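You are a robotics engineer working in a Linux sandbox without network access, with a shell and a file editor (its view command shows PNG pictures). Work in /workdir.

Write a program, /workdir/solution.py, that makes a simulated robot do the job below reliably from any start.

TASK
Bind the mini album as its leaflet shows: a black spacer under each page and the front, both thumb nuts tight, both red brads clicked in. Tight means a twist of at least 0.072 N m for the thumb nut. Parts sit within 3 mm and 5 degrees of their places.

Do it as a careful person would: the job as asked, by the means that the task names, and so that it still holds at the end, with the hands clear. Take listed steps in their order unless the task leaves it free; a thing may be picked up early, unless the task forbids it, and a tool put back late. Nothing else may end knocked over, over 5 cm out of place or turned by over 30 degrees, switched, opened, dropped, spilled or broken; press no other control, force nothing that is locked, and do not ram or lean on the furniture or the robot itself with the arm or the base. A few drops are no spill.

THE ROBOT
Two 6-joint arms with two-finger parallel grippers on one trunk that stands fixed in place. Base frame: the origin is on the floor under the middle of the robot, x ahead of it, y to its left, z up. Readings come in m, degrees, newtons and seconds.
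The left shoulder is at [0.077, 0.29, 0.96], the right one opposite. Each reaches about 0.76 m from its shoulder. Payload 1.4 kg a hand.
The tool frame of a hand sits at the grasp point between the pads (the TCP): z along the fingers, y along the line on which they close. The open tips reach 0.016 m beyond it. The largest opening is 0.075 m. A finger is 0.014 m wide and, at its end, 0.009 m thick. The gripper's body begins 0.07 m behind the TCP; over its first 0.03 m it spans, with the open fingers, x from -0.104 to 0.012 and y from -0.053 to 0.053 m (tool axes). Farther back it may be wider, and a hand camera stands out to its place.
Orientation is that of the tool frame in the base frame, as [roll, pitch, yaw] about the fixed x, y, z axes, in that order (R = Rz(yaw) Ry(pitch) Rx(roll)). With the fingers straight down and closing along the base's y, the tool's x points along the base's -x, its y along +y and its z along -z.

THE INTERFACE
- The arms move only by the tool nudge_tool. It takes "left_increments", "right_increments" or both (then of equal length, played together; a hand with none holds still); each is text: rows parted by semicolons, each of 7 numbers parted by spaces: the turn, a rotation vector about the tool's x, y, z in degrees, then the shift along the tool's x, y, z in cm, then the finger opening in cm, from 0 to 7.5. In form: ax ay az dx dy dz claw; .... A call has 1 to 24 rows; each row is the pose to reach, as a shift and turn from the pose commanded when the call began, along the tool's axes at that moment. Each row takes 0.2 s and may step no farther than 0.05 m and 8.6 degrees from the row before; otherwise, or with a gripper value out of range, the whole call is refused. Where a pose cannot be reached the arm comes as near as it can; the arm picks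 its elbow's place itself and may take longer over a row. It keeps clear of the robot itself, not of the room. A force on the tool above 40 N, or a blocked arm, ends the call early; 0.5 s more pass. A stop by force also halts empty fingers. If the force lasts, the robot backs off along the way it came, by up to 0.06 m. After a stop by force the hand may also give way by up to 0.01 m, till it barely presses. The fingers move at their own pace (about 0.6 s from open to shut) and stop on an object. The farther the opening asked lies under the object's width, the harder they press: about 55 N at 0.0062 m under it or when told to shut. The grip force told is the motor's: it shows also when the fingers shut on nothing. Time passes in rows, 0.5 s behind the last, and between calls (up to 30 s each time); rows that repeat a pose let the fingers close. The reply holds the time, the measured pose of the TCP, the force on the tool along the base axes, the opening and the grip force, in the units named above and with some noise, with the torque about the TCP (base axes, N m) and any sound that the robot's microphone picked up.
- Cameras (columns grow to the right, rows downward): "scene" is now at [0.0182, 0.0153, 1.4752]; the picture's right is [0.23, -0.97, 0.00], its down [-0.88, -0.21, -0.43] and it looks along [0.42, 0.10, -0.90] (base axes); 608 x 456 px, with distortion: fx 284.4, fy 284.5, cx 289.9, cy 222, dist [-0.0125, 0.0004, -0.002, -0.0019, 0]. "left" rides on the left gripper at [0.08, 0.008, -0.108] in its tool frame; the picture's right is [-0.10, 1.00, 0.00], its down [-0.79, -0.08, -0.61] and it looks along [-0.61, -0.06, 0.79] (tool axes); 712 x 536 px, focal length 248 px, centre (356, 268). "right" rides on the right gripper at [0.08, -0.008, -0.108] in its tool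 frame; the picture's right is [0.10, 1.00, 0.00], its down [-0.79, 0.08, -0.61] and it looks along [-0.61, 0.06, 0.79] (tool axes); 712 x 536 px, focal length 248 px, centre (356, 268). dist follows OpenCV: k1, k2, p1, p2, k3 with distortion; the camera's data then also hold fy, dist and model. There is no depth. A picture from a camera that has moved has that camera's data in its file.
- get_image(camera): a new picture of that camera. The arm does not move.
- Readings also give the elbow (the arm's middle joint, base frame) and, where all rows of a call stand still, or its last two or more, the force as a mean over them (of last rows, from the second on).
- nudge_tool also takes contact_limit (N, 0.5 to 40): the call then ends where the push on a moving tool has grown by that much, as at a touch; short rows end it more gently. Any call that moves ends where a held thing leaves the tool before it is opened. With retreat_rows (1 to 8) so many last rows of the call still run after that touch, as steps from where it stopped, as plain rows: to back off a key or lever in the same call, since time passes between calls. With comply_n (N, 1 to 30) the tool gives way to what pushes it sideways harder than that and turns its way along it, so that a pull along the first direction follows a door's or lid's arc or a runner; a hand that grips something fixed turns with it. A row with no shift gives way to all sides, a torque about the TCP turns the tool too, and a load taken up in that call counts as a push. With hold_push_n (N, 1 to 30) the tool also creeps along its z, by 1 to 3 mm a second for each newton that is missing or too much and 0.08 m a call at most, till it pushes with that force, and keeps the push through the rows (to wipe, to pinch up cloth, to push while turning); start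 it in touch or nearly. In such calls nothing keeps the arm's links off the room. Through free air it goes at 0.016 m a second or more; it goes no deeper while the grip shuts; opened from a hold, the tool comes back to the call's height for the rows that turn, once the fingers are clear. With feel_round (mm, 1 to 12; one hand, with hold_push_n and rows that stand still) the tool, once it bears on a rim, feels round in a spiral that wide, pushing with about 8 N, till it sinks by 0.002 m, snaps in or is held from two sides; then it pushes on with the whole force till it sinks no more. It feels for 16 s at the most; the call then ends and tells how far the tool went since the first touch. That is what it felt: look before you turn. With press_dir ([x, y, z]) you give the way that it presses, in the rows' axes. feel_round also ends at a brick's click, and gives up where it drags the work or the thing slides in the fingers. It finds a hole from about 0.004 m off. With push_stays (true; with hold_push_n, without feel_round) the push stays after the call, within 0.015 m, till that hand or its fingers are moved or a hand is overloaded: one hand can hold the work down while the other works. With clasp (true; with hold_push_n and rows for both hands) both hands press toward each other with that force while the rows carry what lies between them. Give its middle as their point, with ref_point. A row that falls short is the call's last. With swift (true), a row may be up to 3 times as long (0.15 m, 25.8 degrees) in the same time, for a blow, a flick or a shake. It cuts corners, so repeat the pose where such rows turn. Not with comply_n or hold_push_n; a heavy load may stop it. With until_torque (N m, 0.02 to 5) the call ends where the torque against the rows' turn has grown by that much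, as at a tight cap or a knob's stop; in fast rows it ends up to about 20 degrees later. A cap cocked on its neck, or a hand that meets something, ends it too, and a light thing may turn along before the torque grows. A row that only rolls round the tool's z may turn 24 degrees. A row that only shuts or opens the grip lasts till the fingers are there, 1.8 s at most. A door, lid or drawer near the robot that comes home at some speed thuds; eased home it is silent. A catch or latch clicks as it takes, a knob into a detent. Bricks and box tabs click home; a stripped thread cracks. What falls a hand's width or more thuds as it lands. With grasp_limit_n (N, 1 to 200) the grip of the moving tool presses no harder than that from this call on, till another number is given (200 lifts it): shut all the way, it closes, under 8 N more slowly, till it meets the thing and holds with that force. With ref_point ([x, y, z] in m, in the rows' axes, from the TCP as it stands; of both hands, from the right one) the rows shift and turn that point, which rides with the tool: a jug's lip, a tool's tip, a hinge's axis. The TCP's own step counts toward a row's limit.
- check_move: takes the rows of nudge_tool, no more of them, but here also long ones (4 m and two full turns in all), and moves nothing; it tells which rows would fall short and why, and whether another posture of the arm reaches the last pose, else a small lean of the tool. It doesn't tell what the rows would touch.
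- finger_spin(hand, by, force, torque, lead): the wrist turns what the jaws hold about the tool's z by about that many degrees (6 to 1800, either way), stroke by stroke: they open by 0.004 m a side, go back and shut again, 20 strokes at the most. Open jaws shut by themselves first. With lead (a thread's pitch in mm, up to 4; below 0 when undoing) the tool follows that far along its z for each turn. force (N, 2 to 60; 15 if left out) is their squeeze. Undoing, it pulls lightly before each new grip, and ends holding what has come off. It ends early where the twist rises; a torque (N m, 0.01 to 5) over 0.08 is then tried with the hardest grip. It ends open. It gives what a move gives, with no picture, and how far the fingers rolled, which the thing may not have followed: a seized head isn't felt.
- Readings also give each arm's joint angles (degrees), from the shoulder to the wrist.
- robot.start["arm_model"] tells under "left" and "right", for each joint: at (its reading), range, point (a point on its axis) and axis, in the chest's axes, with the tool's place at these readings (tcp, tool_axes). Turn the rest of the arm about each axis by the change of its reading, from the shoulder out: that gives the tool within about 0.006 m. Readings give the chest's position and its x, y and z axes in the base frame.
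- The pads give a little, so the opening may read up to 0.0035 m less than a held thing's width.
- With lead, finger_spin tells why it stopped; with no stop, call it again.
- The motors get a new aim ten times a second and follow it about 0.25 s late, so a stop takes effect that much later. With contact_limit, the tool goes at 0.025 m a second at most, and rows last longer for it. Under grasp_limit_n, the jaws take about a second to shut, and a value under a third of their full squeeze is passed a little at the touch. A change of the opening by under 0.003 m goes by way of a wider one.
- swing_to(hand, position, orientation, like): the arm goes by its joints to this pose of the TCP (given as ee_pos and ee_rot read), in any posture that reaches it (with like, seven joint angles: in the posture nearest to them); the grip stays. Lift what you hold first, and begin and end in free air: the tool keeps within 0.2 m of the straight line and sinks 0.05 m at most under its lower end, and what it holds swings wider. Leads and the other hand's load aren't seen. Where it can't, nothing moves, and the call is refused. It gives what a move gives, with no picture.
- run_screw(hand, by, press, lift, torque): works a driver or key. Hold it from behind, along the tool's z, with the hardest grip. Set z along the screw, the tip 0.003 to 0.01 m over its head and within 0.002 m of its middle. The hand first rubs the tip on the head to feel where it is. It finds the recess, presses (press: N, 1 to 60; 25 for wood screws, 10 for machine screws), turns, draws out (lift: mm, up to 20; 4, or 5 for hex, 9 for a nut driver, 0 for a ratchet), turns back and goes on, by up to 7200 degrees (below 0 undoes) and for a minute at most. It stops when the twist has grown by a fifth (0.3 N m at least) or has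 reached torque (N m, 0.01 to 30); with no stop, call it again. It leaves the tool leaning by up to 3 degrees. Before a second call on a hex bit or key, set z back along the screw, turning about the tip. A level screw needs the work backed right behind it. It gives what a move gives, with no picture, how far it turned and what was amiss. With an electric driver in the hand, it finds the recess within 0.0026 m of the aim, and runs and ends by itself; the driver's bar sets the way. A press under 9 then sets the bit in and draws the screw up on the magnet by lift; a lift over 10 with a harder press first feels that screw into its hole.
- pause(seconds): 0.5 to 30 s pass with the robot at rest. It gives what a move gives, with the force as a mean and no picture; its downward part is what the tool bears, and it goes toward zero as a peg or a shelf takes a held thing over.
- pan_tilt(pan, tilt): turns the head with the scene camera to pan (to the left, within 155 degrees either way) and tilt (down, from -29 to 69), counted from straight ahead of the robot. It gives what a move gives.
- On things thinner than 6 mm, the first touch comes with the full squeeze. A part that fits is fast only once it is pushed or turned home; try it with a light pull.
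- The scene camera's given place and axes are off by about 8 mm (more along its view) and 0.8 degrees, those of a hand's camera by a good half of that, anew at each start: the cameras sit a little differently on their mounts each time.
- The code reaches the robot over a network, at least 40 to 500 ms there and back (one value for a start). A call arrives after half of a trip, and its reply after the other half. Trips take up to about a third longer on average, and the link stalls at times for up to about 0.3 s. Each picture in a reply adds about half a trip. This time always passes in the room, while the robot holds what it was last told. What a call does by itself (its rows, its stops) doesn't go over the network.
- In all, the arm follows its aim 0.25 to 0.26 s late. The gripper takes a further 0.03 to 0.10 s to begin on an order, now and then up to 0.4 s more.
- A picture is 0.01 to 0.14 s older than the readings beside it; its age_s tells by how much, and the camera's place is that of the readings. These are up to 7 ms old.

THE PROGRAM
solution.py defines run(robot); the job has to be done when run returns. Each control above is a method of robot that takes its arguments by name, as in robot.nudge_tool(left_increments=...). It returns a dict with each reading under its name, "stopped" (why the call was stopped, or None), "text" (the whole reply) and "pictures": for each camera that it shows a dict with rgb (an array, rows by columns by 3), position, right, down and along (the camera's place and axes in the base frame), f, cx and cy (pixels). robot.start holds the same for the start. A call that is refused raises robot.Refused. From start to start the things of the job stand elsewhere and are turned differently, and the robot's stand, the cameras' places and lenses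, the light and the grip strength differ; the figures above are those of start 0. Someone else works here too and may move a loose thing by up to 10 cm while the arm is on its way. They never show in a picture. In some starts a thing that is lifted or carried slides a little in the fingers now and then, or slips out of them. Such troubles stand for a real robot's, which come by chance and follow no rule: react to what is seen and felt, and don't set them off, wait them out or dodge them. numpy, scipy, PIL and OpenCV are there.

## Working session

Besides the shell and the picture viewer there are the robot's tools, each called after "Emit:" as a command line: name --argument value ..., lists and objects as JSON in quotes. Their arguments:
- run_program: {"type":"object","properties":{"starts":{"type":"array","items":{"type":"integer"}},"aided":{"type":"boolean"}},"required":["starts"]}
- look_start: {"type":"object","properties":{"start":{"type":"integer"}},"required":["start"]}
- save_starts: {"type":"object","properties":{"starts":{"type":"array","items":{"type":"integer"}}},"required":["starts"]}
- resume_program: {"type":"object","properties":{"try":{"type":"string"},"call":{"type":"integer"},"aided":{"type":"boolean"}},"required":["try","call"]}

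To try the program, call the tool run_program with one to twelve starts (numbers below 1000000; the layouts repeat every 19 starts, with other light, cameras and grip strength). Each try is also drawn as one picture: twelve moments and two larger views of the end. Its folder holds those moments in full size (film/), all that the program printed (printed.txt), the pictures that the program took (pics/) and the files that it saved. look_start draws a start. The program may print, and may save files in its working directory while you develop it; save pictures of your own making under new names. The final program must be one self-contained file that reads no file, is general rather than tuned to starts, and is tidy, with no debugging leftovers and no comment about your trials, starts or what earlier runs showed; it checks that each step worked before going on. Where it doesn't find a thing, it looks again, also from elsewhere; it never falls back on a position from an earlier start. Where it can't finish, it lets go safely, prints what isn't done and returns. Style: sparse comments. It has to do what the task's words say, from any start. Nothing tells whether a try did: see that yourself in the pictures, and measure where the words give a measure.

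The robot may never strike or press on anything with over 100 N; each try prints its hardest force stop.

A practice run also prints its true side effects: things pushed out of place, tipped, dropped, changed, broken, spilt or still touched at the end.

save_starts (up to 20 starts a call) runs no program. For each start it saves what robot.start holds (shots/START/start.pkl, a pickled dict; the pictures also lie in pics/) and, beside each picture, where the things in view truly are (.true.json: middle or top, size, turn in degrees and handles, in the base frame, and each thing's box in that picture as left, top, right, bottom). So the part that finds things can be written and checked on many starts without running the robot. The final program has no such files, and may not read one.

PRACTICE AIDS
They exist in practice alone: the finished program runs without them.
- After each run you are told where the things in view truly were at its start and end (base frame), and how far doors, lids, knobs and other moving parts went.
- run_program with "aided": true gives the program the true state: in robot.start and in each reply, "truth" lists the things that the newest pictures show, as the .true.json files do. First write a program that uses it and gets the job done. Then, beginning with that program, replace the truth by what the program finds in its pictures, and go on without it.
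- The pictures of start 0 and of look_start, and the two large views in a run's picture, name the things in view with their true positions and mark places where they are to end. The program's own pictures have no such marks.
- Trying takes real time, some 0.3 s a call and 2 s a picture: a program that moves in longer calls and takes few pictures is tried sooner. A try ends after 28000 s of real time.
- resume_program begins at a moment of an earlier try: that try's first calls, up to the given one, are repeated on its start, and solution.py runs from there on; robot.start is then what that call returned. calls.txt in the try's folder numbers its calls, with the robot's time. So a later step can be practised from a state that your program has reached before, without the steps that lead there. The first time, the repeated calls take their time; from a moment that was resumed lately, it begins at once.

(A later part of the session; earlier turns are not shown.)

View /workdir/v/sc0.png

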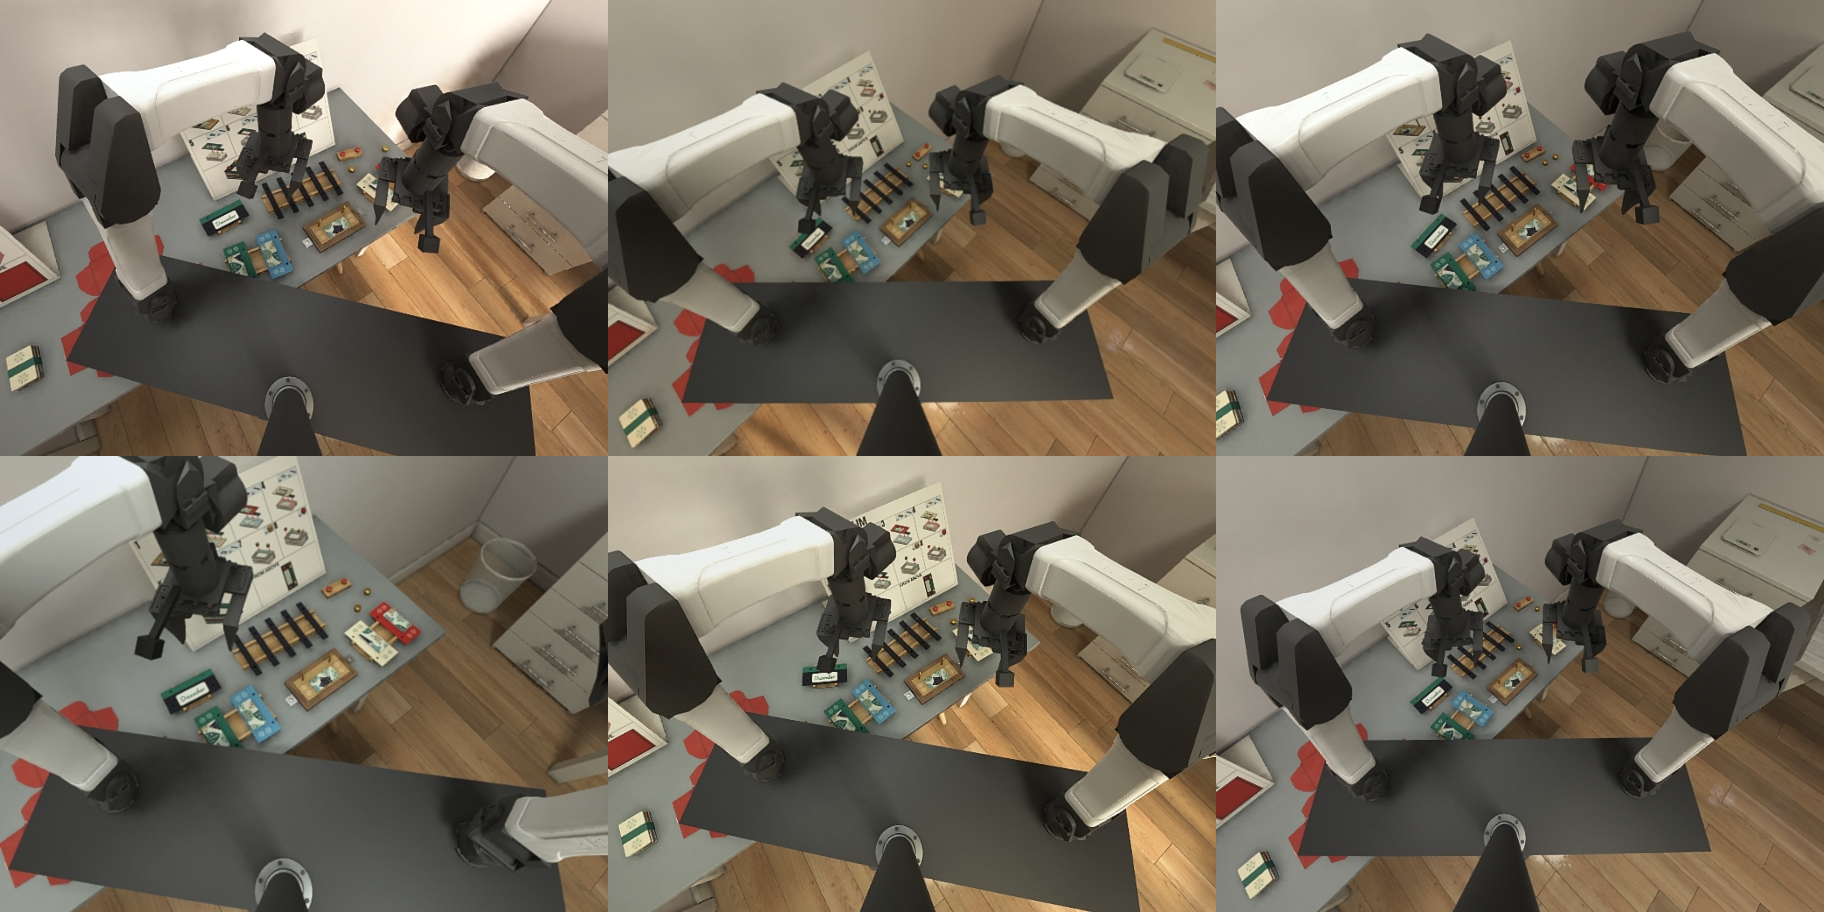

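```bash
cd /workdir; cat > kin.py <<'EOF'
import numpy as np, pickle
from scipy.spatial.transform import Rotation as Rot
from scipy.optimize import least_squares
class Arm:
    def __init__(s, m, chest=np.array([0,0,.96])):
        s.at=np.radians(m['at']); s.pt=np.array(m['point'])+chest; s.ax=np.array(m['axis'],float)
        s.rng=np.radians(m['range']); s.tcp=np.array(m['tcp'])+chest; s.R=np.array(m['tool_axes']).T
        s.idx=[0,1,3,4,5,6]
    def fk(s,q):
        R=np.eye(3);t=np.zeros(3)
        for i in s.idx:
            a=s.ax[i]/np.linalg.norm(s.ax[i])
            Ri=Rot.from_rotvec(a*(q[i]-s.at[i])).as_matrix()
            t=t+R@(s.pt[i]-Ri@s.pt[i]);R=R@Ri
        return R@s.tcp+t,R@s.R
    def ik(s,p,R,q0=None):
        q0=s.at.copy() if q0 is None else q0.copy()
        def f(x):
            q=q0.copy();q[s.idx]=x
            a,b=s.fk(q)
            return np.r_[(a-p),0.2*Rot.from_matrix(b@R.T).as_rotvec()]
        lo,hi=s.rng[s.idx].T
        r=least_squares(f,np.clip(q0[s.idx],lo+1e-3,hi-1e-3),bounds=(lo,hi))
        q=q0.copy();q[s.idx]=r.x
        return q,np.linalg.norm(r.fun)
def down(yaw,tilt=0):
    # yaw: heading of tool -x (deg); tilt: fingers lean towards that heading
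    return (Rot.from_euler('z',yaw,degrees=True)*Rot.from_euler('y',-tilt,degrees=True)).as_matrix()@np.diag([-1.,1,-1])
if __name__=='__main__':
    d=pickle.load(open('shots/0/start.pkl','rb'))
    A={h:Arm(d['arm_model'][h]) for h in ('left','right')}
    for h,p,y,t in [('right',(.377,-.026,.79),45,0),('right',(.377,-.026,.79),-45,0),('right',(.377,-.026,.79),135,0),('left',(.377,-.026,.79),-45,0),('left',(.377,-.026,.79),45,0),('left',(.377,-.026,.79),-135,0),
       ('right',(.412,.16,.765),38,0),('left',(.412,.16,.765),38,0),('right',(.56,.0,.765),45,0),('left',(.56,.0,.765),45,0),('right',(.59,-.18,.765),58,0),('left',(.206,.188,.765),37,0),('left',(.206,.188,.765),-143,0),('left',(.33,.27,.765),-45,0),
       ('right',(.737,-.045,.76),20,30),('right',(.737,-.045,.76),20,40),('right',(.737,-.045,.76),20,50),('right',(.62,-.009,.76),27,0),('right',(.62,-.009,.76),27,15),('right',(.683,-.138,.755),15,15),('right',(.683,-.138,.755),15,25)]:
        q,e=A[h].ik(np.array(p),down(y,t));print(h,p,y,t,np.degrees(q).round(0),round(e*1000,1))
EOF
python3 kin.py
python3 -c "
import cv2,numpy as np
a=cv2.imread('shots/0/pics/000_left.png')[::-1,::-1]
b=cv2.imread('shots/3/pics/000_scene.png')
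cv2.imwrite('v/a.png',cv2.resize(b[0:330,100:480],None,fx=3,fy=3,interpolation=cv2.INTER_CUBIC))
"
```

```text
right (0.377, -0.026, 0.79) 45 0 [41. 52.  0. 73. 55. 90. -4.] 0.0
right (0.377, -0.026, 0.79) -45 0 [35. 44.  0. 88. 48. 90. 80.] 0.0
right (0.377, -0.026, 0.79) 135 0 [ 47.  43.   0.  91.  47.  90. -88.] 0.0
left (0.377, -0.026, 0.79) -45 0 [46. 62.  0. 55. 64. 90.  1.] 0.0
left (0.377, -0.026, 0.79) 45 0 [40. 50.  0. 76. 53. 90. 85.] 0.0
left (0.377, -0.026, 0.79) -135 0 [ 51.  51.   0.  76.  54.  90. -84.] 0.0
right (0.412, 0.16, 0.765) 38 0 [52. 85.  0. 14. 69. 90. 14.] 55.8
left (0.412, 0.16, 0.765) 38 0 [16. 43.  0. 97. 40. 90. 54.] 0.0
right (0.56, 0.0, 0.765) 45 0 [ 32.  85.   0.  14.  68.  90. -14.] 58.3
left (0.56, 0.0, 0.765) 45 0 [27. 85.  0. 14. 73. 90. 73.] 38.6
right (0.59, -0.18, 0.765) 58 0 [ 16.  85.   0.  14.  76.  90. -43.] 26.1
left (0.206, 0.188, 0.765) 37 0 [ 25.  10.   0. 152.  18.  90.  62.] 0.0
left (0.206, 0.188, 0.765) -143 0 [ 51.   6.   0. 157.  17.  90. -92.] 0.0
left (0.33, 0.27, 0.765) -45 0 [ 11.  27.   0. 125.  28.  90. -34.] 0.0
right (0.737, -0.045, 0.76) 20 30 [21. 90.  0. 14. 32. 90.  1.] 71.2
right (0.737, -0.045, 0.76) 20 40 [21. 91.  0. 14. 26. 90.  0.] 46.8
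right (0.737, -0.045, 0.76) 20 50 [21. 93.  0. 14. 19. 91.  0.] 23.6
right (0.62, -0.009, 0.76) 27 0 [27. 86.  0. 14. 61. 90.  0.] 89.1
right (0.62, -0.009, 0.76) 27 15 [27. 86.  0. 14. 54. 90.  0.] 48.8
right (0.683, -0.138, 0.755) 15 15 [15. 87.  0. 14. 52. 90. -0.] 56.7
right (0.683, -0.138, 0.755) 15 25 [15. 88.  0. 14. 47. 90. -0.] 30.2
```

View /workdir/v/a.png

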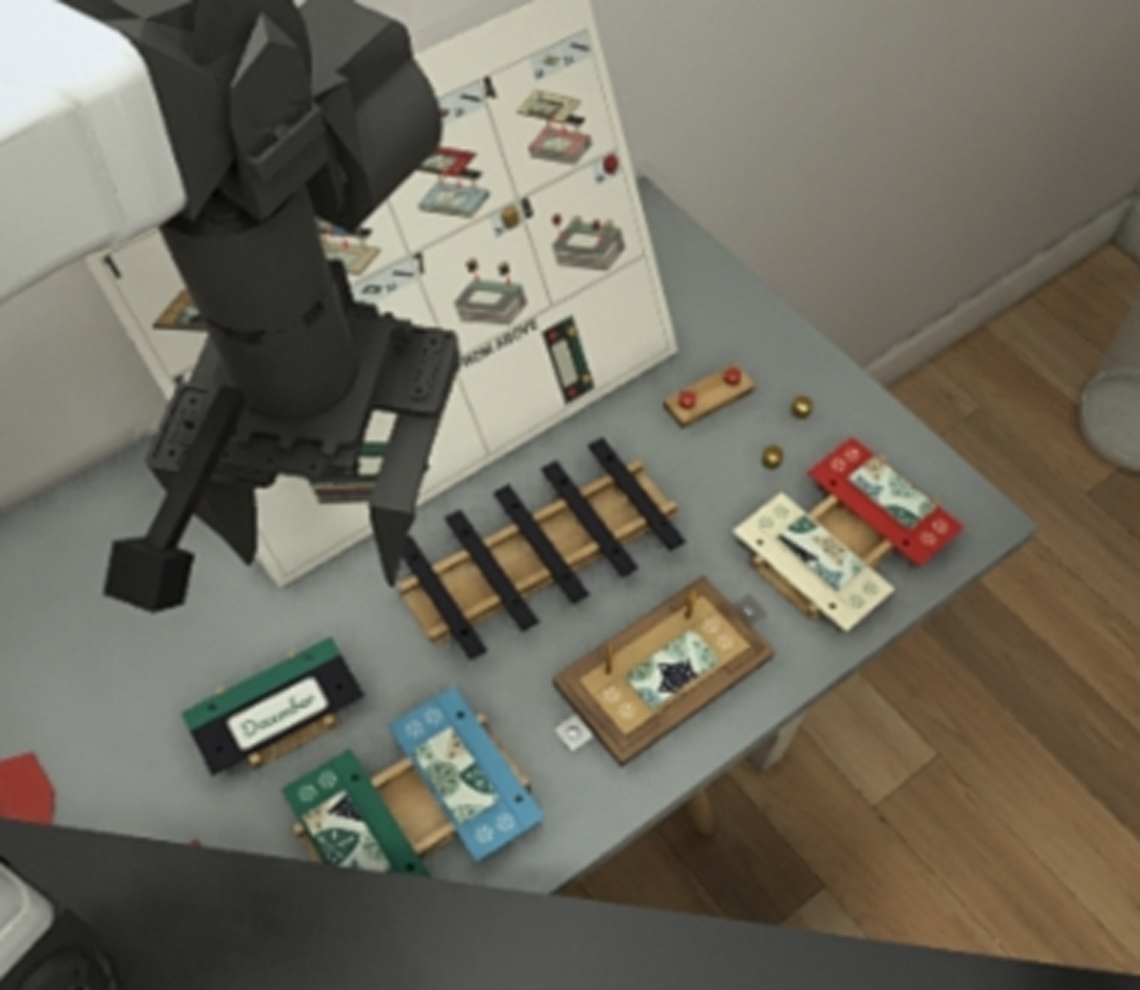

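```bash
cd /workdir; cat > solution.py <<'EOF'
import numpy as np, time
from scipy.spatial.transform import Rotation as Rot
def down(yaw,tilt=0):
    return (Rot.from_euler('z',yaw,degrees=True)*Rot.from_euler('y',-tilt,degrees=True)).as_matrix()@np.diag([-1.,1,-1])
def run(robot):
    S=dict(robot.start)
    def pose(h): return np.array(S[h+'_ee_pos']),Rot.from_euler('xyz',S[h+'_ee_rot'],degrees=True).as_matrix()
    def go(h,p,R,g=7.5,verbose=True):
        p0,R0=pose(h)
        d=R0.T@(np.array(p)-p0); w=Rot.from_matrix(R0.T@R).as_rotvec()*180/np.pi
        n=int(max(np.linalg.norm(d)/.03,np.linalg.norm(w)/7,1))+1
        rows=[np.r_[w*k/n,d*100*k/n,g] for k in range(1,n+1)]
        rows+=[rows[-1]]
        r=robot.nudge_tool(**{h+'_increments':';'.join(' '.join('%.3f'%x for x in r) for r in rows)})
        S.update(r)
        p1,R1=pose(h)
        print(h,'t',r['t'],'stopped',r['stopped'],'pics',list(r.get('pictures',{})),'err',((p1-p)*1000).round(1),(Rot.from_matrix(R1@R.T).as_rotvec()*57.3).round(1),S[h+'_joint angles'],S[h+'_wrist_force'])
        return r
    r=go('right',(.3,-.3,1.0),down(0)); print(r['text'])
    go('left',(.36,.16,.98),down(35,25))
    r=robot.get_image(camera='left'); print(r['text'], r.keys())
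    go('left',(.42,.15,.94),down(35,30))
    robot.get_image(camera='left')
    go('left',(.46,.08,.90),down(20,30))
    robot.get_image(camera='left')
    go('left',(.26,.115,.82),down(37,0))
    robot.get_image(camera='left')
    go('left',(.328,.275,.81),down(45,0))
    robot.get_image(camera='left')
    go('left',(.42,.14,.81),down(38,0))
    robot.get_image(camera='left')
    go('left',(.3,.33,1.0),down(0,0))
    go('right',(.377,-.026,.9),down(45,0))
    robot.get_image(camera='right')
    go('right',(.377,-.026,.83),down(45,0))
    robot.get_image(camera='right')
    go('right',(.377,-.026,.83),down(-45,0))
    robot.get_image(camera='right')
    go('right',(.5,-.13,.83),down(55,0))
    robot.get_image(camera='right')
    go('right',(.6,-.05,.82),down(25,35))
    robot.get_image(camera='right')
    go('right',(.63,-.03,.80),down(25,40))
    robot.get_image(camera='right')
    robot.get_image(camera='scene')
EOF
```

```text
(no output)
```

Emit:
run_program --starts '[0]' --aided true

```text
start 0: the program ran to its end; ended at 33 s after 27 calls; force stops 0; side effects: none; picture: runs/002_start0/film.png
truly, at the start (base frame, m): spacer strip middle [0.412, 0.16, 0.76], turned 38.0 degrees; album page middle [0.259, 0.115, 0.761], turned -143.0 degrees; spacer strip middle [0.441, 0.123, 0.76], turned 38.0 degrees; album page middle [0.59, -0.182, 0.761], turned 58.0 degrees; spacer strip middle [0.47, 0.086, 0.76], turned 38.0 degrees; album page middle [0.514, -0.134, 0.761], turned 58.0 degrees; spacer strip middle [0.498, 0.049, 0.76], turned 38.0 degrees; album page middle [0.206, 0.188, 0.761], turned -143.0 degrees; spacer strip middle [0.527, 0.012, 0.76], turned 38.0 degrees; album front middle [0.328, 0.275, 0.759], turned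 -45.0 degrees; thumb nut middle [0.578, -0.046, 0.752], turned -148.0 degrees; berry brad middle [0.624, -0.009, 0.757], turned -148.0 degrees; thumb nut middle [0.683, -0.138, 0.752], turned -134.0 degrees; berry brad middle [0.65, -0.052, 0.757], turned -148.0 degrees; page rest middle [0.233, 0.152, 0.751], turned -53.0 degrees; album back middle [0.377, -0.026, 0.778], turned -45.0 degrees
truly, at the end (base frame, m): spacer strip middle [0.412, 0.16, 0.76], turned 38.0 degrees; album page middle [0.259, 0.115, 0.761], turned -143.0 degrees; spacer strip middle [0.441, 0.123, 0.76], turned 38.0 degrees; album page middle [0.59, -0.182, 0.761], turned 58.0 degrees; spacer strip middle [0.47, 0.086, 0.76], turned 38.0 degrees; album page middle [0.514, -0.134, 0.761], turned 58.0 degrees; spacer strip middle [0.498, 0.049, 0.76], turned 38.0 degrees; album page middle [0.206, 0.188, 0.761], turned -143.0 degrees; spacer strip middle [0.527, 0.012, 0.76], turned 38.0 degrees; album front middle [0.328, 0.275, 0.759], turned -45.0 degrees; thumb nut middle [0.578, -0.046, 0.752], turned -148.0 degrees; berry brad middle [0.624, -0.009, 0.757], turned -148.0 degrees; thumb nut middle [0.683, -0.138, 0.752], turned -134.0 degrees; berry brad middle [0.65, -0.052, 0.757], turned -148.0 degrees; brad block middle [0.637, -0.031, 0.75], turned -58.0 degrees; page rest middle [0.552, -0.158, 0.751], turned -32.0 degrees
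truly, parts that move: red gift box right lid wing turns from 90 (shut) to 0 (open) degrees: 0 at the start, 0 to 0 on the way, 0 at the end
t_ee_rot: [-179.4, 0.2, 179.9]
left_wrist_force: [0.0, 0.3, 0.1]
left_wrist_torque: [0.01, -0.02, 0.0]
left_gripper_width: 0.075
left_grip_force: 0.0
left_joint angles: [31.4, 16.4, 0.0, 88.0, 75.1, 89.6, 31.4]
left_elbow: [0.1401, 0.2513, 1.2125]
right_ee_pos: [0.2998, -0.3014, 0.9975]
right_ee_rot: [-179.8, -0.4, 179.9]
right_wrist_force: [-4.7, 1.9, -3.3]
right_wrist_torque: [-0.04, -0.13, -0.06]
right_gripper_width: 0.075
right_grip_force: 0.0
right_joint angles: [-0.2, 3.0, 0.0, 97.6, 79.8, 90.2, -0.1]
right_elbow: [0.0956, -0.2977, 1.2214]
right joints allow a turn about the tool's z of: [120.0, -120.0]
chest position: [0.0001, -0.0, 0.96]
chest axes: [[1.0, 0.0, 0.0], [0.0, 1.0, 0.0], [0.0, 0.0, 1.0]]
head pan, tilt: [13.4, 64.4]
left t 4.4 stopped None pics [] err [-0.9 -0.8 -1.5] [-0.   0.3 -0.4] [29.9, 6.7, 0.0, 97.4, 64.8, 112.2, 62.3] [1.7, -0.3, 0.8]
taken dict_keys(['stopped', 'text', 'taken', 'truth', 'pictures'])
left t 5.8 stopped None pics [] err [-0.7  0.7  2.1] [-0.3 -0.1  0.2] [28.4, 17.1, 0.0, 94.1, 54.2, 116.4, 60.3] [-1.3, -0.3, 0.6]
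left t 7.5 stopped None pics [] err [2.7 1.9 0.6] [ 0.6 -0.6  0.5] [33.3, 31.4, 0.0, 83.6, 45.9, 114.6, 49.5] [-2.2, 2.1, -1.1]
left t 10.0 stopped None pics [] err [-0.9 -0.5 -0.8] [-0.   0.4 -0.6] [34.1, 14.7, 0.0, 127.4, 38.3, 89.8, 70.5] [1.0, -1.4, -0.3]
left t 12.0 stopped None pics [] err [-1.4  0.9  0.5] [-0.1 -0.1  0.5] [-1.5, 18.1, 0.0, 125.2, 36.6, 89.8, 44.0] [-2.3, -0.7, 0.8]
left t 14.1 stopped None pics [] err [0.1 1.1 1.1] [-0.2 -0.2  0. ] [18.4, 39.8, 0.0, 90.2, 49.8, 89.8, 56.4] [-6.9, 2.5, 0.8]
left t 17.0 stopped None pics [] err [ 2.1 -1.7 -2.3] [0.3 0.6 0.1] [-5.4, 3.9, 0.0, 96.6, 80.0, 90.4, -5.3] [4.4, 0.0, 0.0]
right t 20.1 stopped None pics [] err [0.1 0.9 3.5] [ 0.4 -0.4 -0.2] [41.3, 45.8, 0.0, 57.9, 75.8, 90.0, -3.5] [-7.9, -7.2, -2.3]
right t 21.6 stopped None pics [] err [0.  1.2 2.1] [-0.  -0.   0.1] [41.3, 48.9, 0.0, 68.9, 62.2, 90.0, -3.8] [0.8, 0.4, 0.3]
right t 25.1 stopped None pics [] err [-2.3 -0.7 -5.1] [-0.6  0.6  0.4] [35.0, 40.7, 0.0, 85.2, 54.9, 90.1, 79.6] [-0.7, 0.6, -0.1]
right t 28.9 stopped None pics [] err [ 0.9 -0.6  3.2] [ 0.5 -0.6 -0.1] [23.7, 62.6, 0.0, 42.9, 73.8, 89.8, -31.1] [-1.7, -1.0, -0.2]
right t 31.2 stopped None pics [] err [-0.6 -1.6 -4.3] [-0.3  0.5  0. ] [24.7, 59.7, 0.0, 56.4, 29.4, 89.9, -0.4] [-6.7, -3.3, 0.3]
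right t 32.5 stopped None pics [] err [0.5 0.3 5.9] [ 0.3 -0.2 -0.2] [25.4, 66.4, 0.0, 48.4, 25.0, 90.3, 0.5] [0.3, -1.3, 0.2]
```

```bash
cd /workdir; ls runs/002_start0 runs/002_start0/pics | tr '\n' ' '; head -5 runs/002_start0/calls.txt | cut -c1-200; python3 -c "
import cv2,numpy as np,glob
fs=sorted(glob.glob('runs/002_start0/pics/*left.png'))
print(fs)
ims=[cv2.imread(f)[::-1,::-1] for f in fs[-6:]]
cv2.imwrite('v/a.png',cv2.resize(ims[1][:400,:],None,fx=2,fy=2,interpolation=cv2.INTER_CUBIC))
"
```

```text
runs/002_start0: calls.txt film film.png pics printed.txt solution.py  runs/002_start0/pics: 000_left.json 000_left.png 000_right.json 000_right.png 000_scene.json 000_scene.png 003_left.json 003_left.png 006_left.json 006_left.png 008_left.json 008_left.png 010_left.json 010_left.png 013_left.json 013_left.png 015_left.json 015_left.png 019_right.json 019_right.png 021_right.json 021_right.png 023_right.json 023_right.png 026_right.json 026_right.png 028_right.json 028_right.png 030_right.json 030_right.png 031_scene.json 031_scene.png 1 2.2 s nudge_tool
2 4.4 s nudge_tool
3 4.4 s get_image
4 5.8 s nudge_tool
5 5.9 s get_image
['runs/002_start0/pics/000_left.png', 'runs/002_start0/pics/003_left.png', 'runs/002_start0/pics/006_left.png', 'runs/002_start0/pics/008_left.png', 'runs/002_start0/pics/010_left.png', 'runs/002_start0/pics/013_left.png', 'runs/002_start0/pics/015_left.png']
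```

View /workdir/v/a.png

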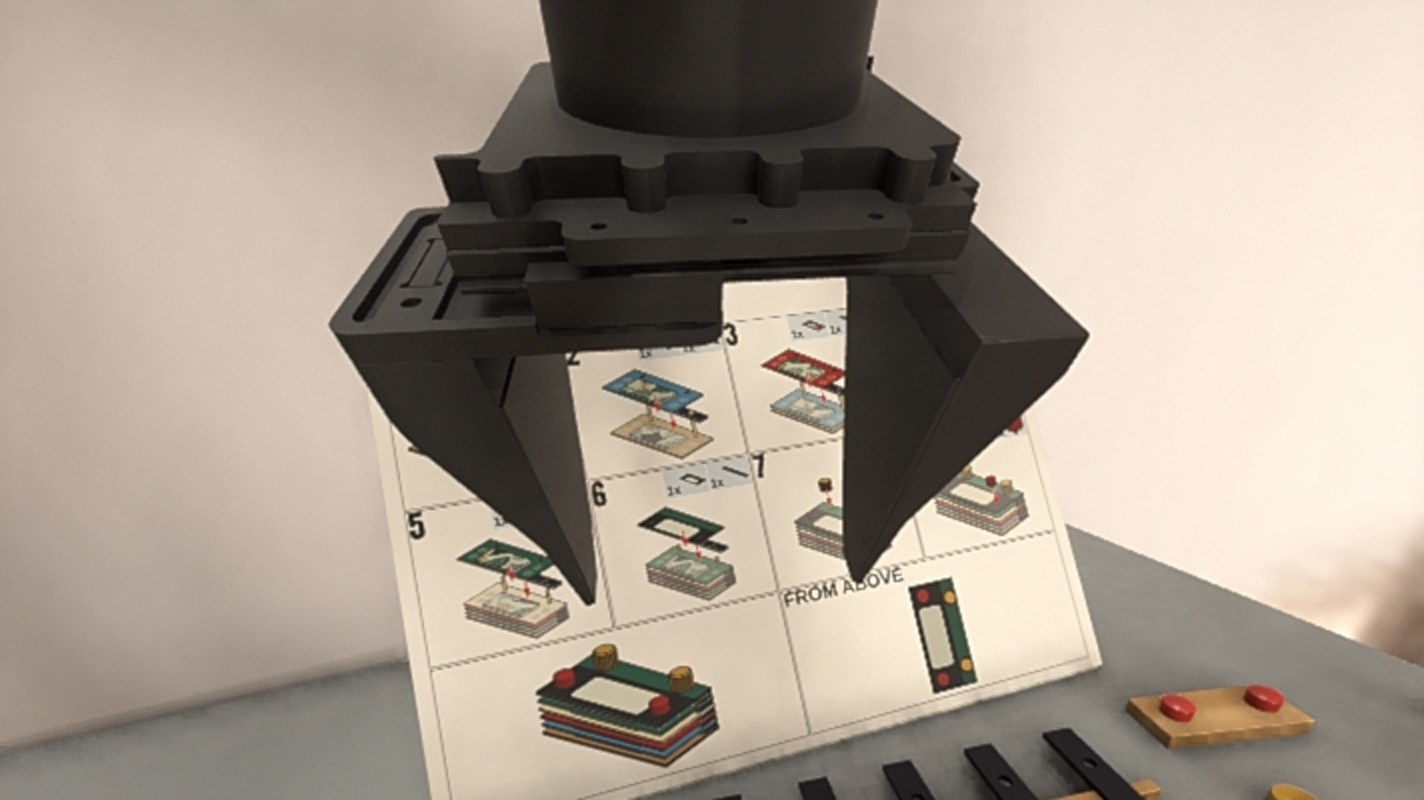

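```bash
cd /workdir; cat > mont.py <<'EOF'
import cv2,numpy as np,sys
def mont(fs,out,cols=2,crop=None,sc=1,flip=True):
    ims=[]
    for f in fs:
        a=cv2.imread(f) if isinstance(f,str) else f
        if flip and not (isinstance(f,str) and 'scene' in f): a=a[::-1,::-1]
        if crop: a=a[crop[1]:crop[3],crop[0]:crop[2]]
        a=cv2.resize(np.ascontiguousarray(a),None,fx=sc,fy=sc,interpolation=cv2.INTER_CUBIC if sc>=1 else cv2.INTER_AREA)
        if isinstance(f,str): cv2.putText(a,f.split('/')[-1][:-4],(4,14),0,.5,(0,255,255),1)
        ims.append(a)
    H=max(a.shape[0] for a in ims);W=max(a.shape[1] for a in ims)
    ims=[np.pad(a,((0,H-a.shape[0]),(0,W-a.shape[1]),(0,0))) for a in ims]
    while len(ims)%cols: ims.append(ims[0]*0)
    cv2.imwrite(out,np.vstack([np.hstack(ims[i:i+cols]) for i in range(0,len(ims),cols)]))
EOF
python3 -c "
from mont import *
d='runs/002_start0/pics/'
mont([d+x+'.png' for x in ['010_left','013_left','015_left','021_right']],'v/a.png',2,(130,130,580,480),2)
mont([d+x+'.png' for x in ['023_right','026_right','028_right','030_right']],'v/b.png',2,(130,130,580,480),2)
"
```

```text
(no output)
```

View /workdir/v/a.png

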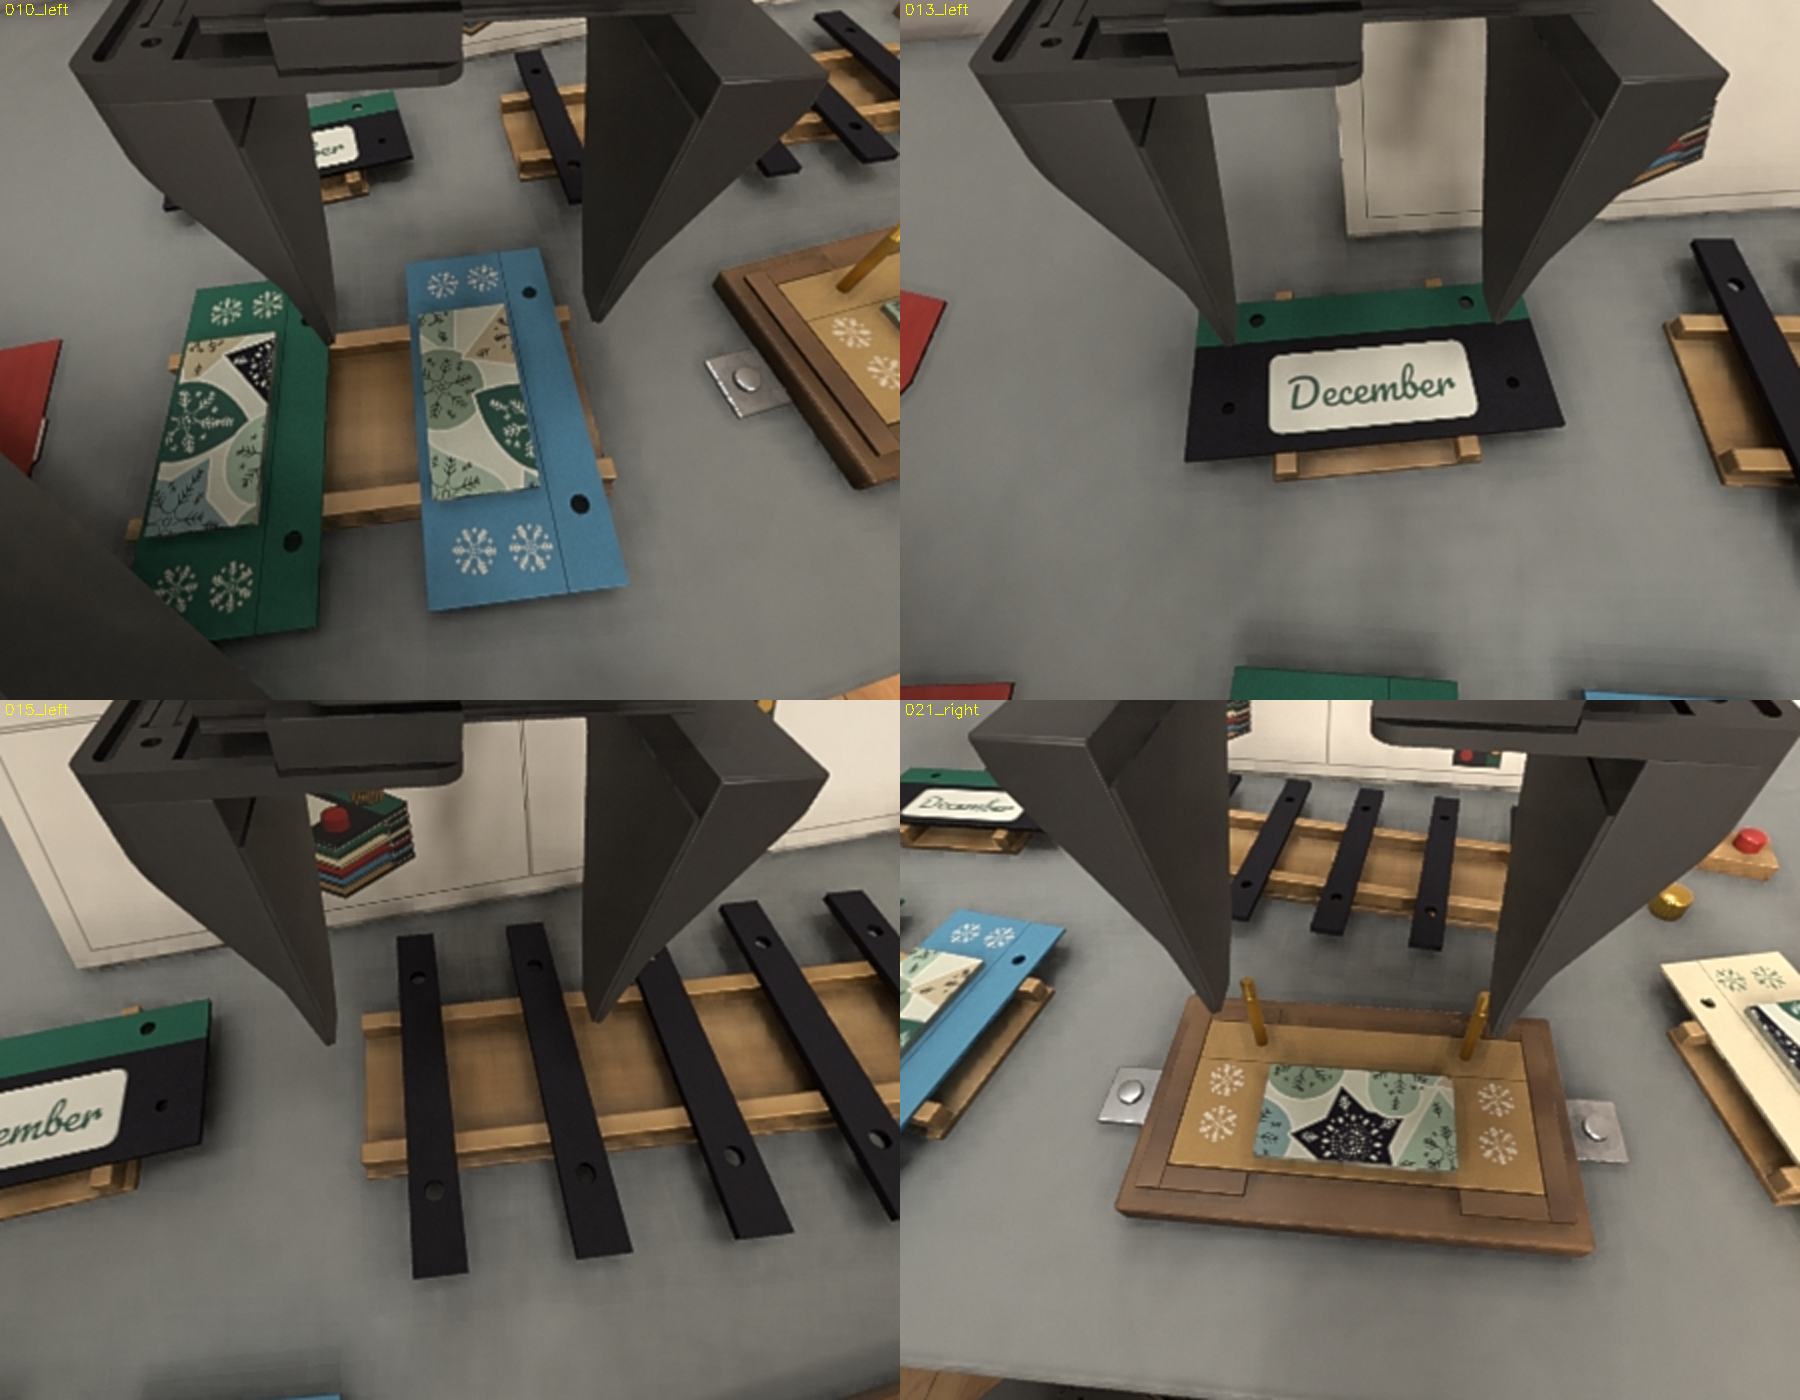

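View /workdir/v/b.png

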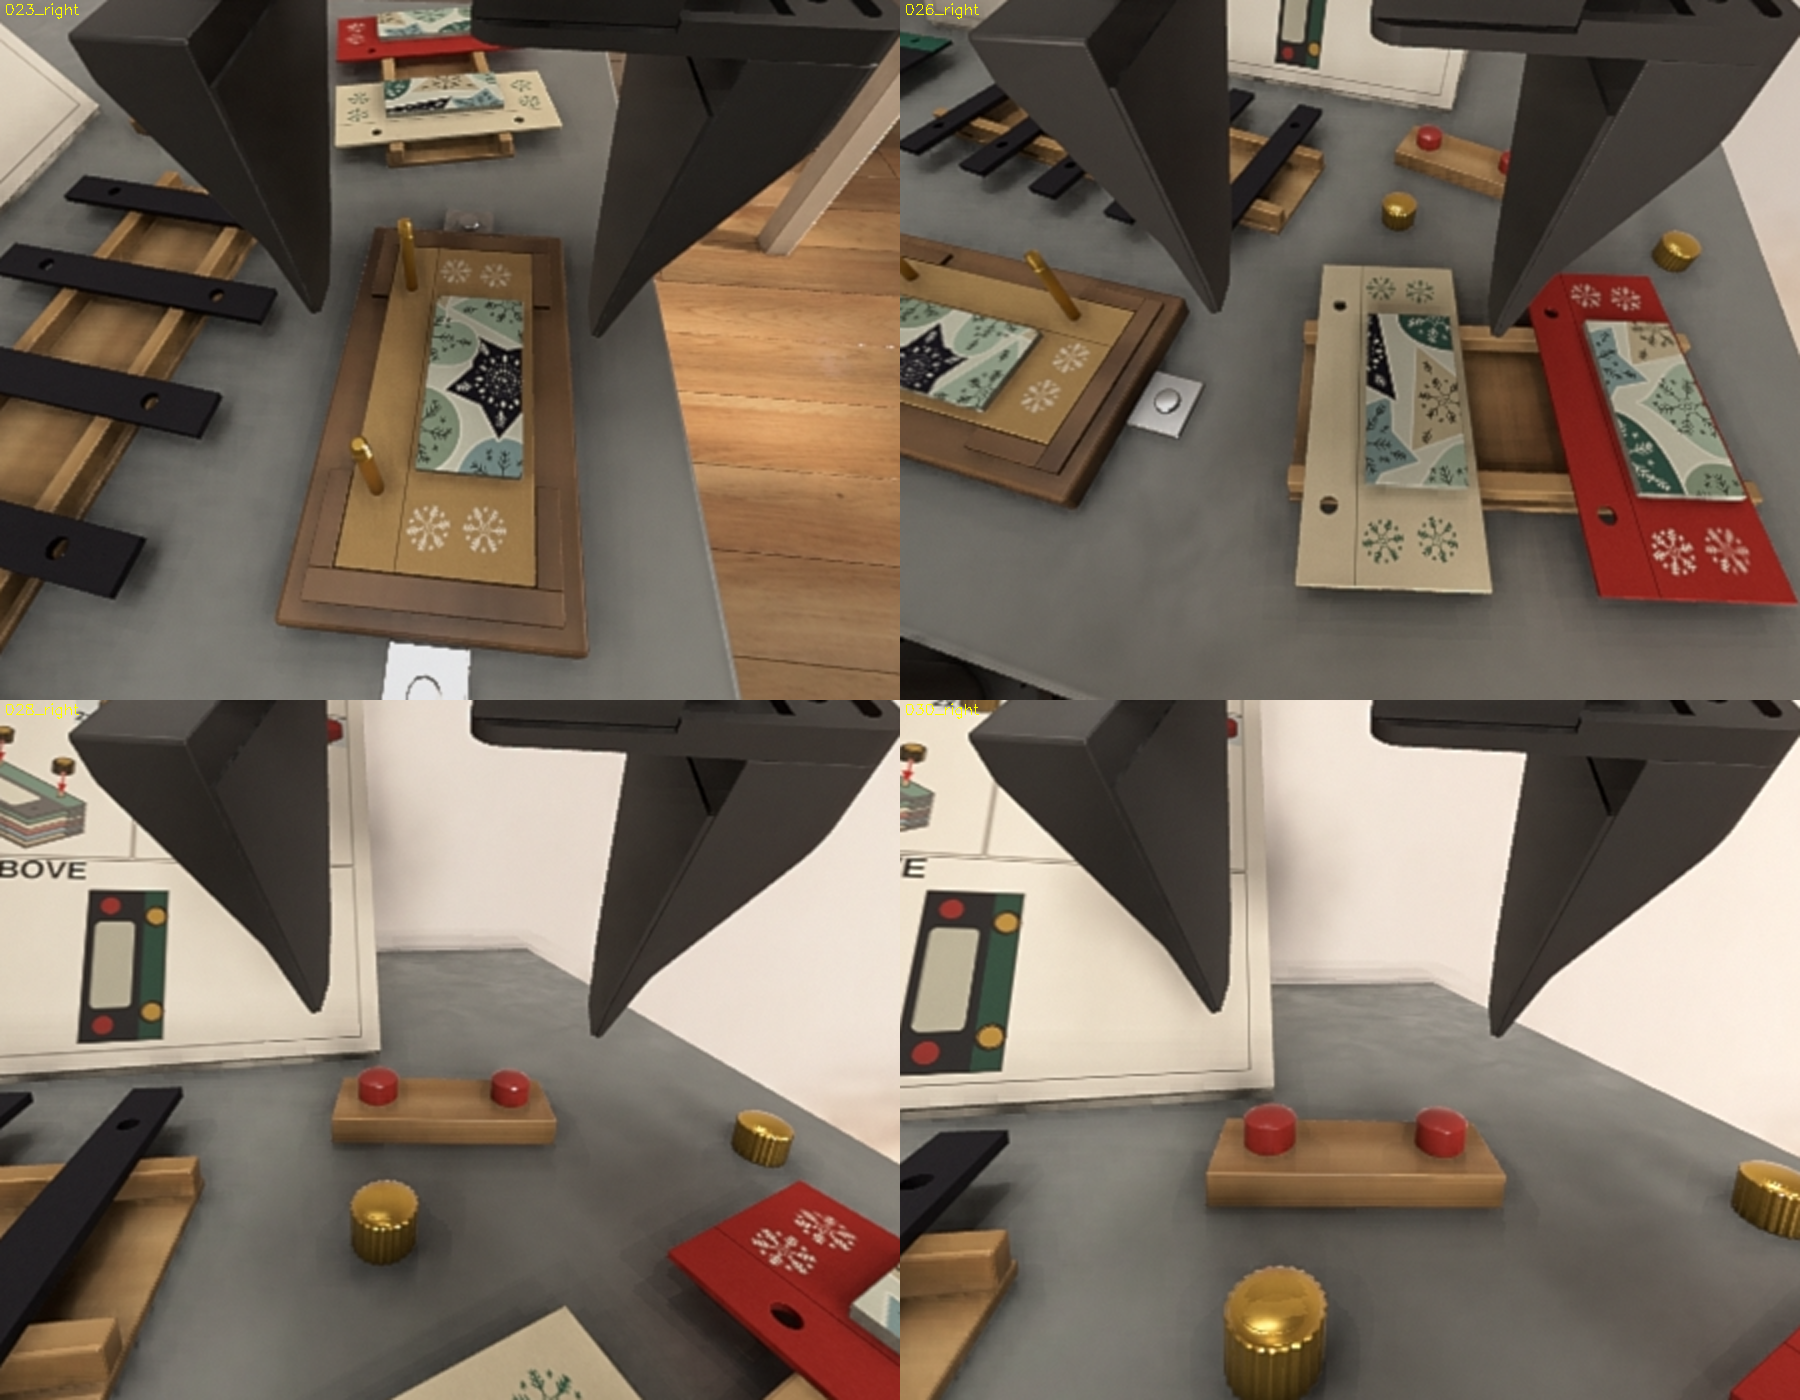

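```bash
cd /workdir
cat > solution.py <<'EOF'
import numpy as np, time, pickle
from scipy.spatial.transform import Rotation as Rot
def down(yaw,tilt=0):
    return (Rot.from_euler('z',yaw,degrees=True)*Rot.from_euler('y',-tilt,degrees=True)).as_matrix()@np.diag([-1.,1,-1])
def run(robot):
    S=dict(robot.start); LOG=[]; PICS=[]
    def pose(h): return np.array(S[h+'_ee_pos']),Rot.from_euler('xyz',S[h+'_ee_rot'],degrees=True).as_matrix()
    C={h:pose(h) for h in ('left','right')}
    def go(h,p,R,g=7.5,tag='',hold=1):
        p0,R0=C[h]
        d=R0.T@(np.array(p)-p0); w=Rot.from_matrix(R0.T@R).as_rotvec()*180/np.pi
        n=int(max(np.linalg.norm(d)/.03,np.linalg.norm(w)/7,0))+1
        rows=[np.r_[w*k/n,d*100*k/n,g] for k in range(1,n+1)]
        rows+=[rows[-1]]*hold
        r=robot.nudge_tool(**{h+'_increments':';'.join(' '.join('%.4f'%x for x in r) for r in rows)})
        S.update(r); C[h]=(np.array(p),R)
        LOG.append(dict(h=h,tag=tag,cmd=C[h],pose=pose(h),q=S[h+'_joint angles'],f=S[h+'_wrist_force'],t=S['t'],stopped=r['stopped']))
        return r
    def pic(h,tag=''):
        r=robot.get_image(camera=h)
        PICS.append(dict(h=h,tag=tag,pic=r['pictures'][h],pose=pose(h),q=S[h+'_joint angles'],w=S[h+'_gripper_width'],cmd=C[h]))
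    A=np.array([.377,-.026,0])
    for h,o,s in (('right','left',1),('left','right',-1)):
        go(o,(.28,.33*s,1.0),down(0))
        go(h,A+[0,0,.92],down(45*s))
        for (dx,dy,z,y,t) in [(0,0,.88,45,0),(0,0,.83,45,0),(-.03,.02,.84,0,0),(0,0,.84,-45,0),(.02,.02,.85,-45,-15),(0,0,.83,-45,25),(0,0,.84,45,25),(.02,-.02,.85,45,-15),(0,0,.84,90,0),(0,0,.83,135,0),(0,0,.86,135,20),(-0.03,0.0,.83,45,0)]:
            go(h,A+[dx,dy*s,z],down(y*s,t),tag='view'); pic(h,'view')
        R=down(-45); p=A+[0,0,.83]
        go(h,p,R)
        for ax in range(3):
            for sg in (1,-1):
                e=np.eye(3)[ax]*sg
                go(h,p+e*.015,R); go(h,p,R,tag='hyst'); pic(h,'hyst')
        for ax in range(3):
            for k in list(range(1,7))+list(range(5,-7,-1))+list(range(-5,1)):
                go(h,p+np.eye(3)[ax]*.0015*k,R,tag='step%d'%ax,hold=0)
        for ax in range(3):
            for k in list(range(1,5))+list(range(3,-5,-1))+list(range(-3,1)):
                go(h,p,Rot.from_rotvec(np.eye(3)[ax]*np.radians(.5*k)).as_matrix()@R,tag='turn%d'%ax,hold=0)
        go(h,(.3,-.1*s,.95),down(0,50))
        for g in (7.5,5.8,3.5,1.6,0):
            go(h,(.3,-.1*s,.95),down(0,50),g=g,hold=3); pic(h,'grip')
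        go(h,(.3,-.2*s,.97),down(0,0))
    pickle.dump((LOG,PICS,robot.start['arm_model']),open('log.pkl','wb'))
EOF
```

```text
(no output)
```

Emit:
run_program --starts '[0,3]'

```text
start 0: the program ran to its end; ended at 298 s after 354 calls; force stops 0; side effects: none; picture: runs/003_start0/film.png
truly, at the start (base frame, m): spacer strip middle [0.412, 0.16, 0.76], turned 38.0 degrees; album page middle [0.259, 0.115, 0.761], turned -143.0 degrees; spacer strip middle [0.441, 0.123, 0.76], turned 38.0 degrees; album page middle [0.59, -0.182, 0.761], turned 58.0 degrees; spacer strip middle [0.47, 0.086, 0.76], turned 38.0 degrees; album page middle [0.514, -0.134, 0.761], turned 58.0 degrees; spacer strip middle [0.498, 0.049, 0.76], turned 38.0 degrees; album page middle [0.206, 0.188, 0.761], turned -143.0 degrees; spacer strip middle [0.527, 0.012, 0.76], turned 38.0 degrees; album front middle [0.328, 0.275, 0.759], turned -45.0 degrees; thumb nut middle [0.578, -0.046, 0.752], turned -148.0 degrees; berry brad middle [0.624, -0.009, 0.757], turned -148.0 degrees; thumb nut middle [0.683, -0.138, 0.752], turned -134.0 degrees; berry brad middle [0.65, -0.052, 0.757], turned -148.0 degrees; page rest middle [0.233, 0.152, 0.751], turned -53.0 degrees; album back middle [0.377, -0.026, 0.778], turned -45.0 degrees
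truly, at the end (base frame, m): spacer strip middle [0.412, 0.16, 0.76], turned 38.0 degrees; album page middle [0.259, 0.115, 0.761], turned -143.0 degrees; spacer strip middle [0.441, 0.123, 0.76], turned 38.0 degrees; album page middle [0.59, -0.182, 0.761], turned 58.0 degrees; spacer strip middle [0.47, 0.086, 0.76], turned 38.0 degrees; album page middle [0.514, -0.134, 0.761], turned 58.0 degrees; spacer strip middle [0.498, 0.049, 0.76], turned 38.0 degrees; album page middle [0.206, 0.188, 0.761], turned -143.0 degrees; spacer strip middle [0.527, 0.012, 0.76], turned 38.0 degrees; album front middle [0.328, 0.275, 0.759], turned -45.0 degrees; thumb nut middle [0.578, -0.046, 0.752], turned -148.0 degrees; berry brad middle [0.624, -0.009, 0.757], turned -148.0 degrees; thumb nut middle [0.683, -0.138, 0.752], turned -134.0 degrees; berry brad middle [0.65, -0.052, 0.757], turned -148.0 degrees; cover rest middle [0.328, 0.275, 0.751], turned 45.0 degrees; page rest middle [0.233, 0.152, 0.751], turned -53.0 degrees
truly, parts that move: red gift box right lid wing turns from 90 (shut) to 0 (open) degrees: 0 at the start, 0 to 0 on the way, 0 at the end

start 3: the program ran to its end; ended at 383 s after 354 calls; force stops 0; side effects: none; picture: runs/003_start3/film.png
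truly, at the start (base frame, m): spacer strip middle [0.411, 0.158, 0.76], turned 40.0 degrees; album page middle [0.268, 0.111, 0.761], turned -138.0 degrees; spacer strip middle [0.441, 0.122, 0.76], turned 40.0 degrees; album page middle [0.556, -0.195, 0.761], turned 50.0 degrees; spacer strip middle [0.471, 0.086, 0.76], turned 40.0 degrees; album page middle [0.487, -0.137, 0.761], turned 50.0 degrees; spacer strip middle [0.501, 0.05, 0.76], turned 40.0 degrees; album page middle [0.208, 0.178, 0.761], turned -138.0 degrees; spacer strip middle [0.532, 0.014, 0.76], turned 40.0 degrees; album front middle [0.3, 0.264, 0.759], turned -51.0 degrees; thumb nut middle [0.592, -0.1, 0.752], turned -112.0 degrees; berry brad middle [0.637, -0.021, 0.757], turned -139.0 degrees; thumb nut middle [0.652, -0.123, 0.752], turned -115.0 degrees; berry brad middle [0.67, -0.059, 0.757], turned -139.0 degrees; page rest middle [0.238, 0.144, 0.751], turned -48.0 degrees; cover rest middle [0.3, 0.264, 0.751], turned 39.0 degrees
truly, at the end (base frame, m): spacer strip middle [0.411, 0.158, 0.76], turned 40.0 degrees; album page middle [0.268, 0.111, 0.761], turned -138.0 degrees; spacer strip middle [0.441, 0.122, 0.76], turned 40.0 degrees; album page middle [0.556, -0.195, 0.761], turned 50.0 degrees; spacer strip middle [0.471, 0.086, 0.76], turned 40.0 degrees; album page middle [0.487, -0.137, 0.761], turned 50.0 degrees; spacer strip middle [0.501, 0.05, 0.76], turned 40.0 degrees; album page middle [0.208, 0.178, 0.761], turned -138.0 degrees; spacer strip middle [0.532, 0.014, 0.76], turned 40.0 degrees; album front middle [0.3, 0.264, 0.759], turned -51.0 degrees; thumb nut middle [0.592, -0.1, 0.752], turned -112.0 degrees; berry brad middle [0.637, -0.021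, 0.757], turned -139.0 degrees; thumb nut middle [0.652, -0.123, 0.752], turned -115.0 degrees; berry brad middle [0.67, -0.059, 0.757], turned -139.0 degrees; cover rest middle [0.3, 0.264, 0.751], turned 39.0 degrees; page rest middle [0.238, 0.144, 0.751], turned -48.0 degrees
truly, parts that move: red gift box right lid wing turns from 90 (shut) to 0 (open) degrees: 0 at the start, 0 to 0 on the way, 0 at the end
```

```bash
ls /workdir/runs/*
```

```text
/workdir/runs/002_start0:
calls.txt
film
film.png
pics
printed.txt
solution.py

/workdir/runs/003_start0:
calls.txt
film
film.png
log.pkl
pics
printed.txt
solution.py

/workdir/runs/003_start3:
calls.txt
film
film.png
log.pkl
pics
printed.txt
solution.py
```

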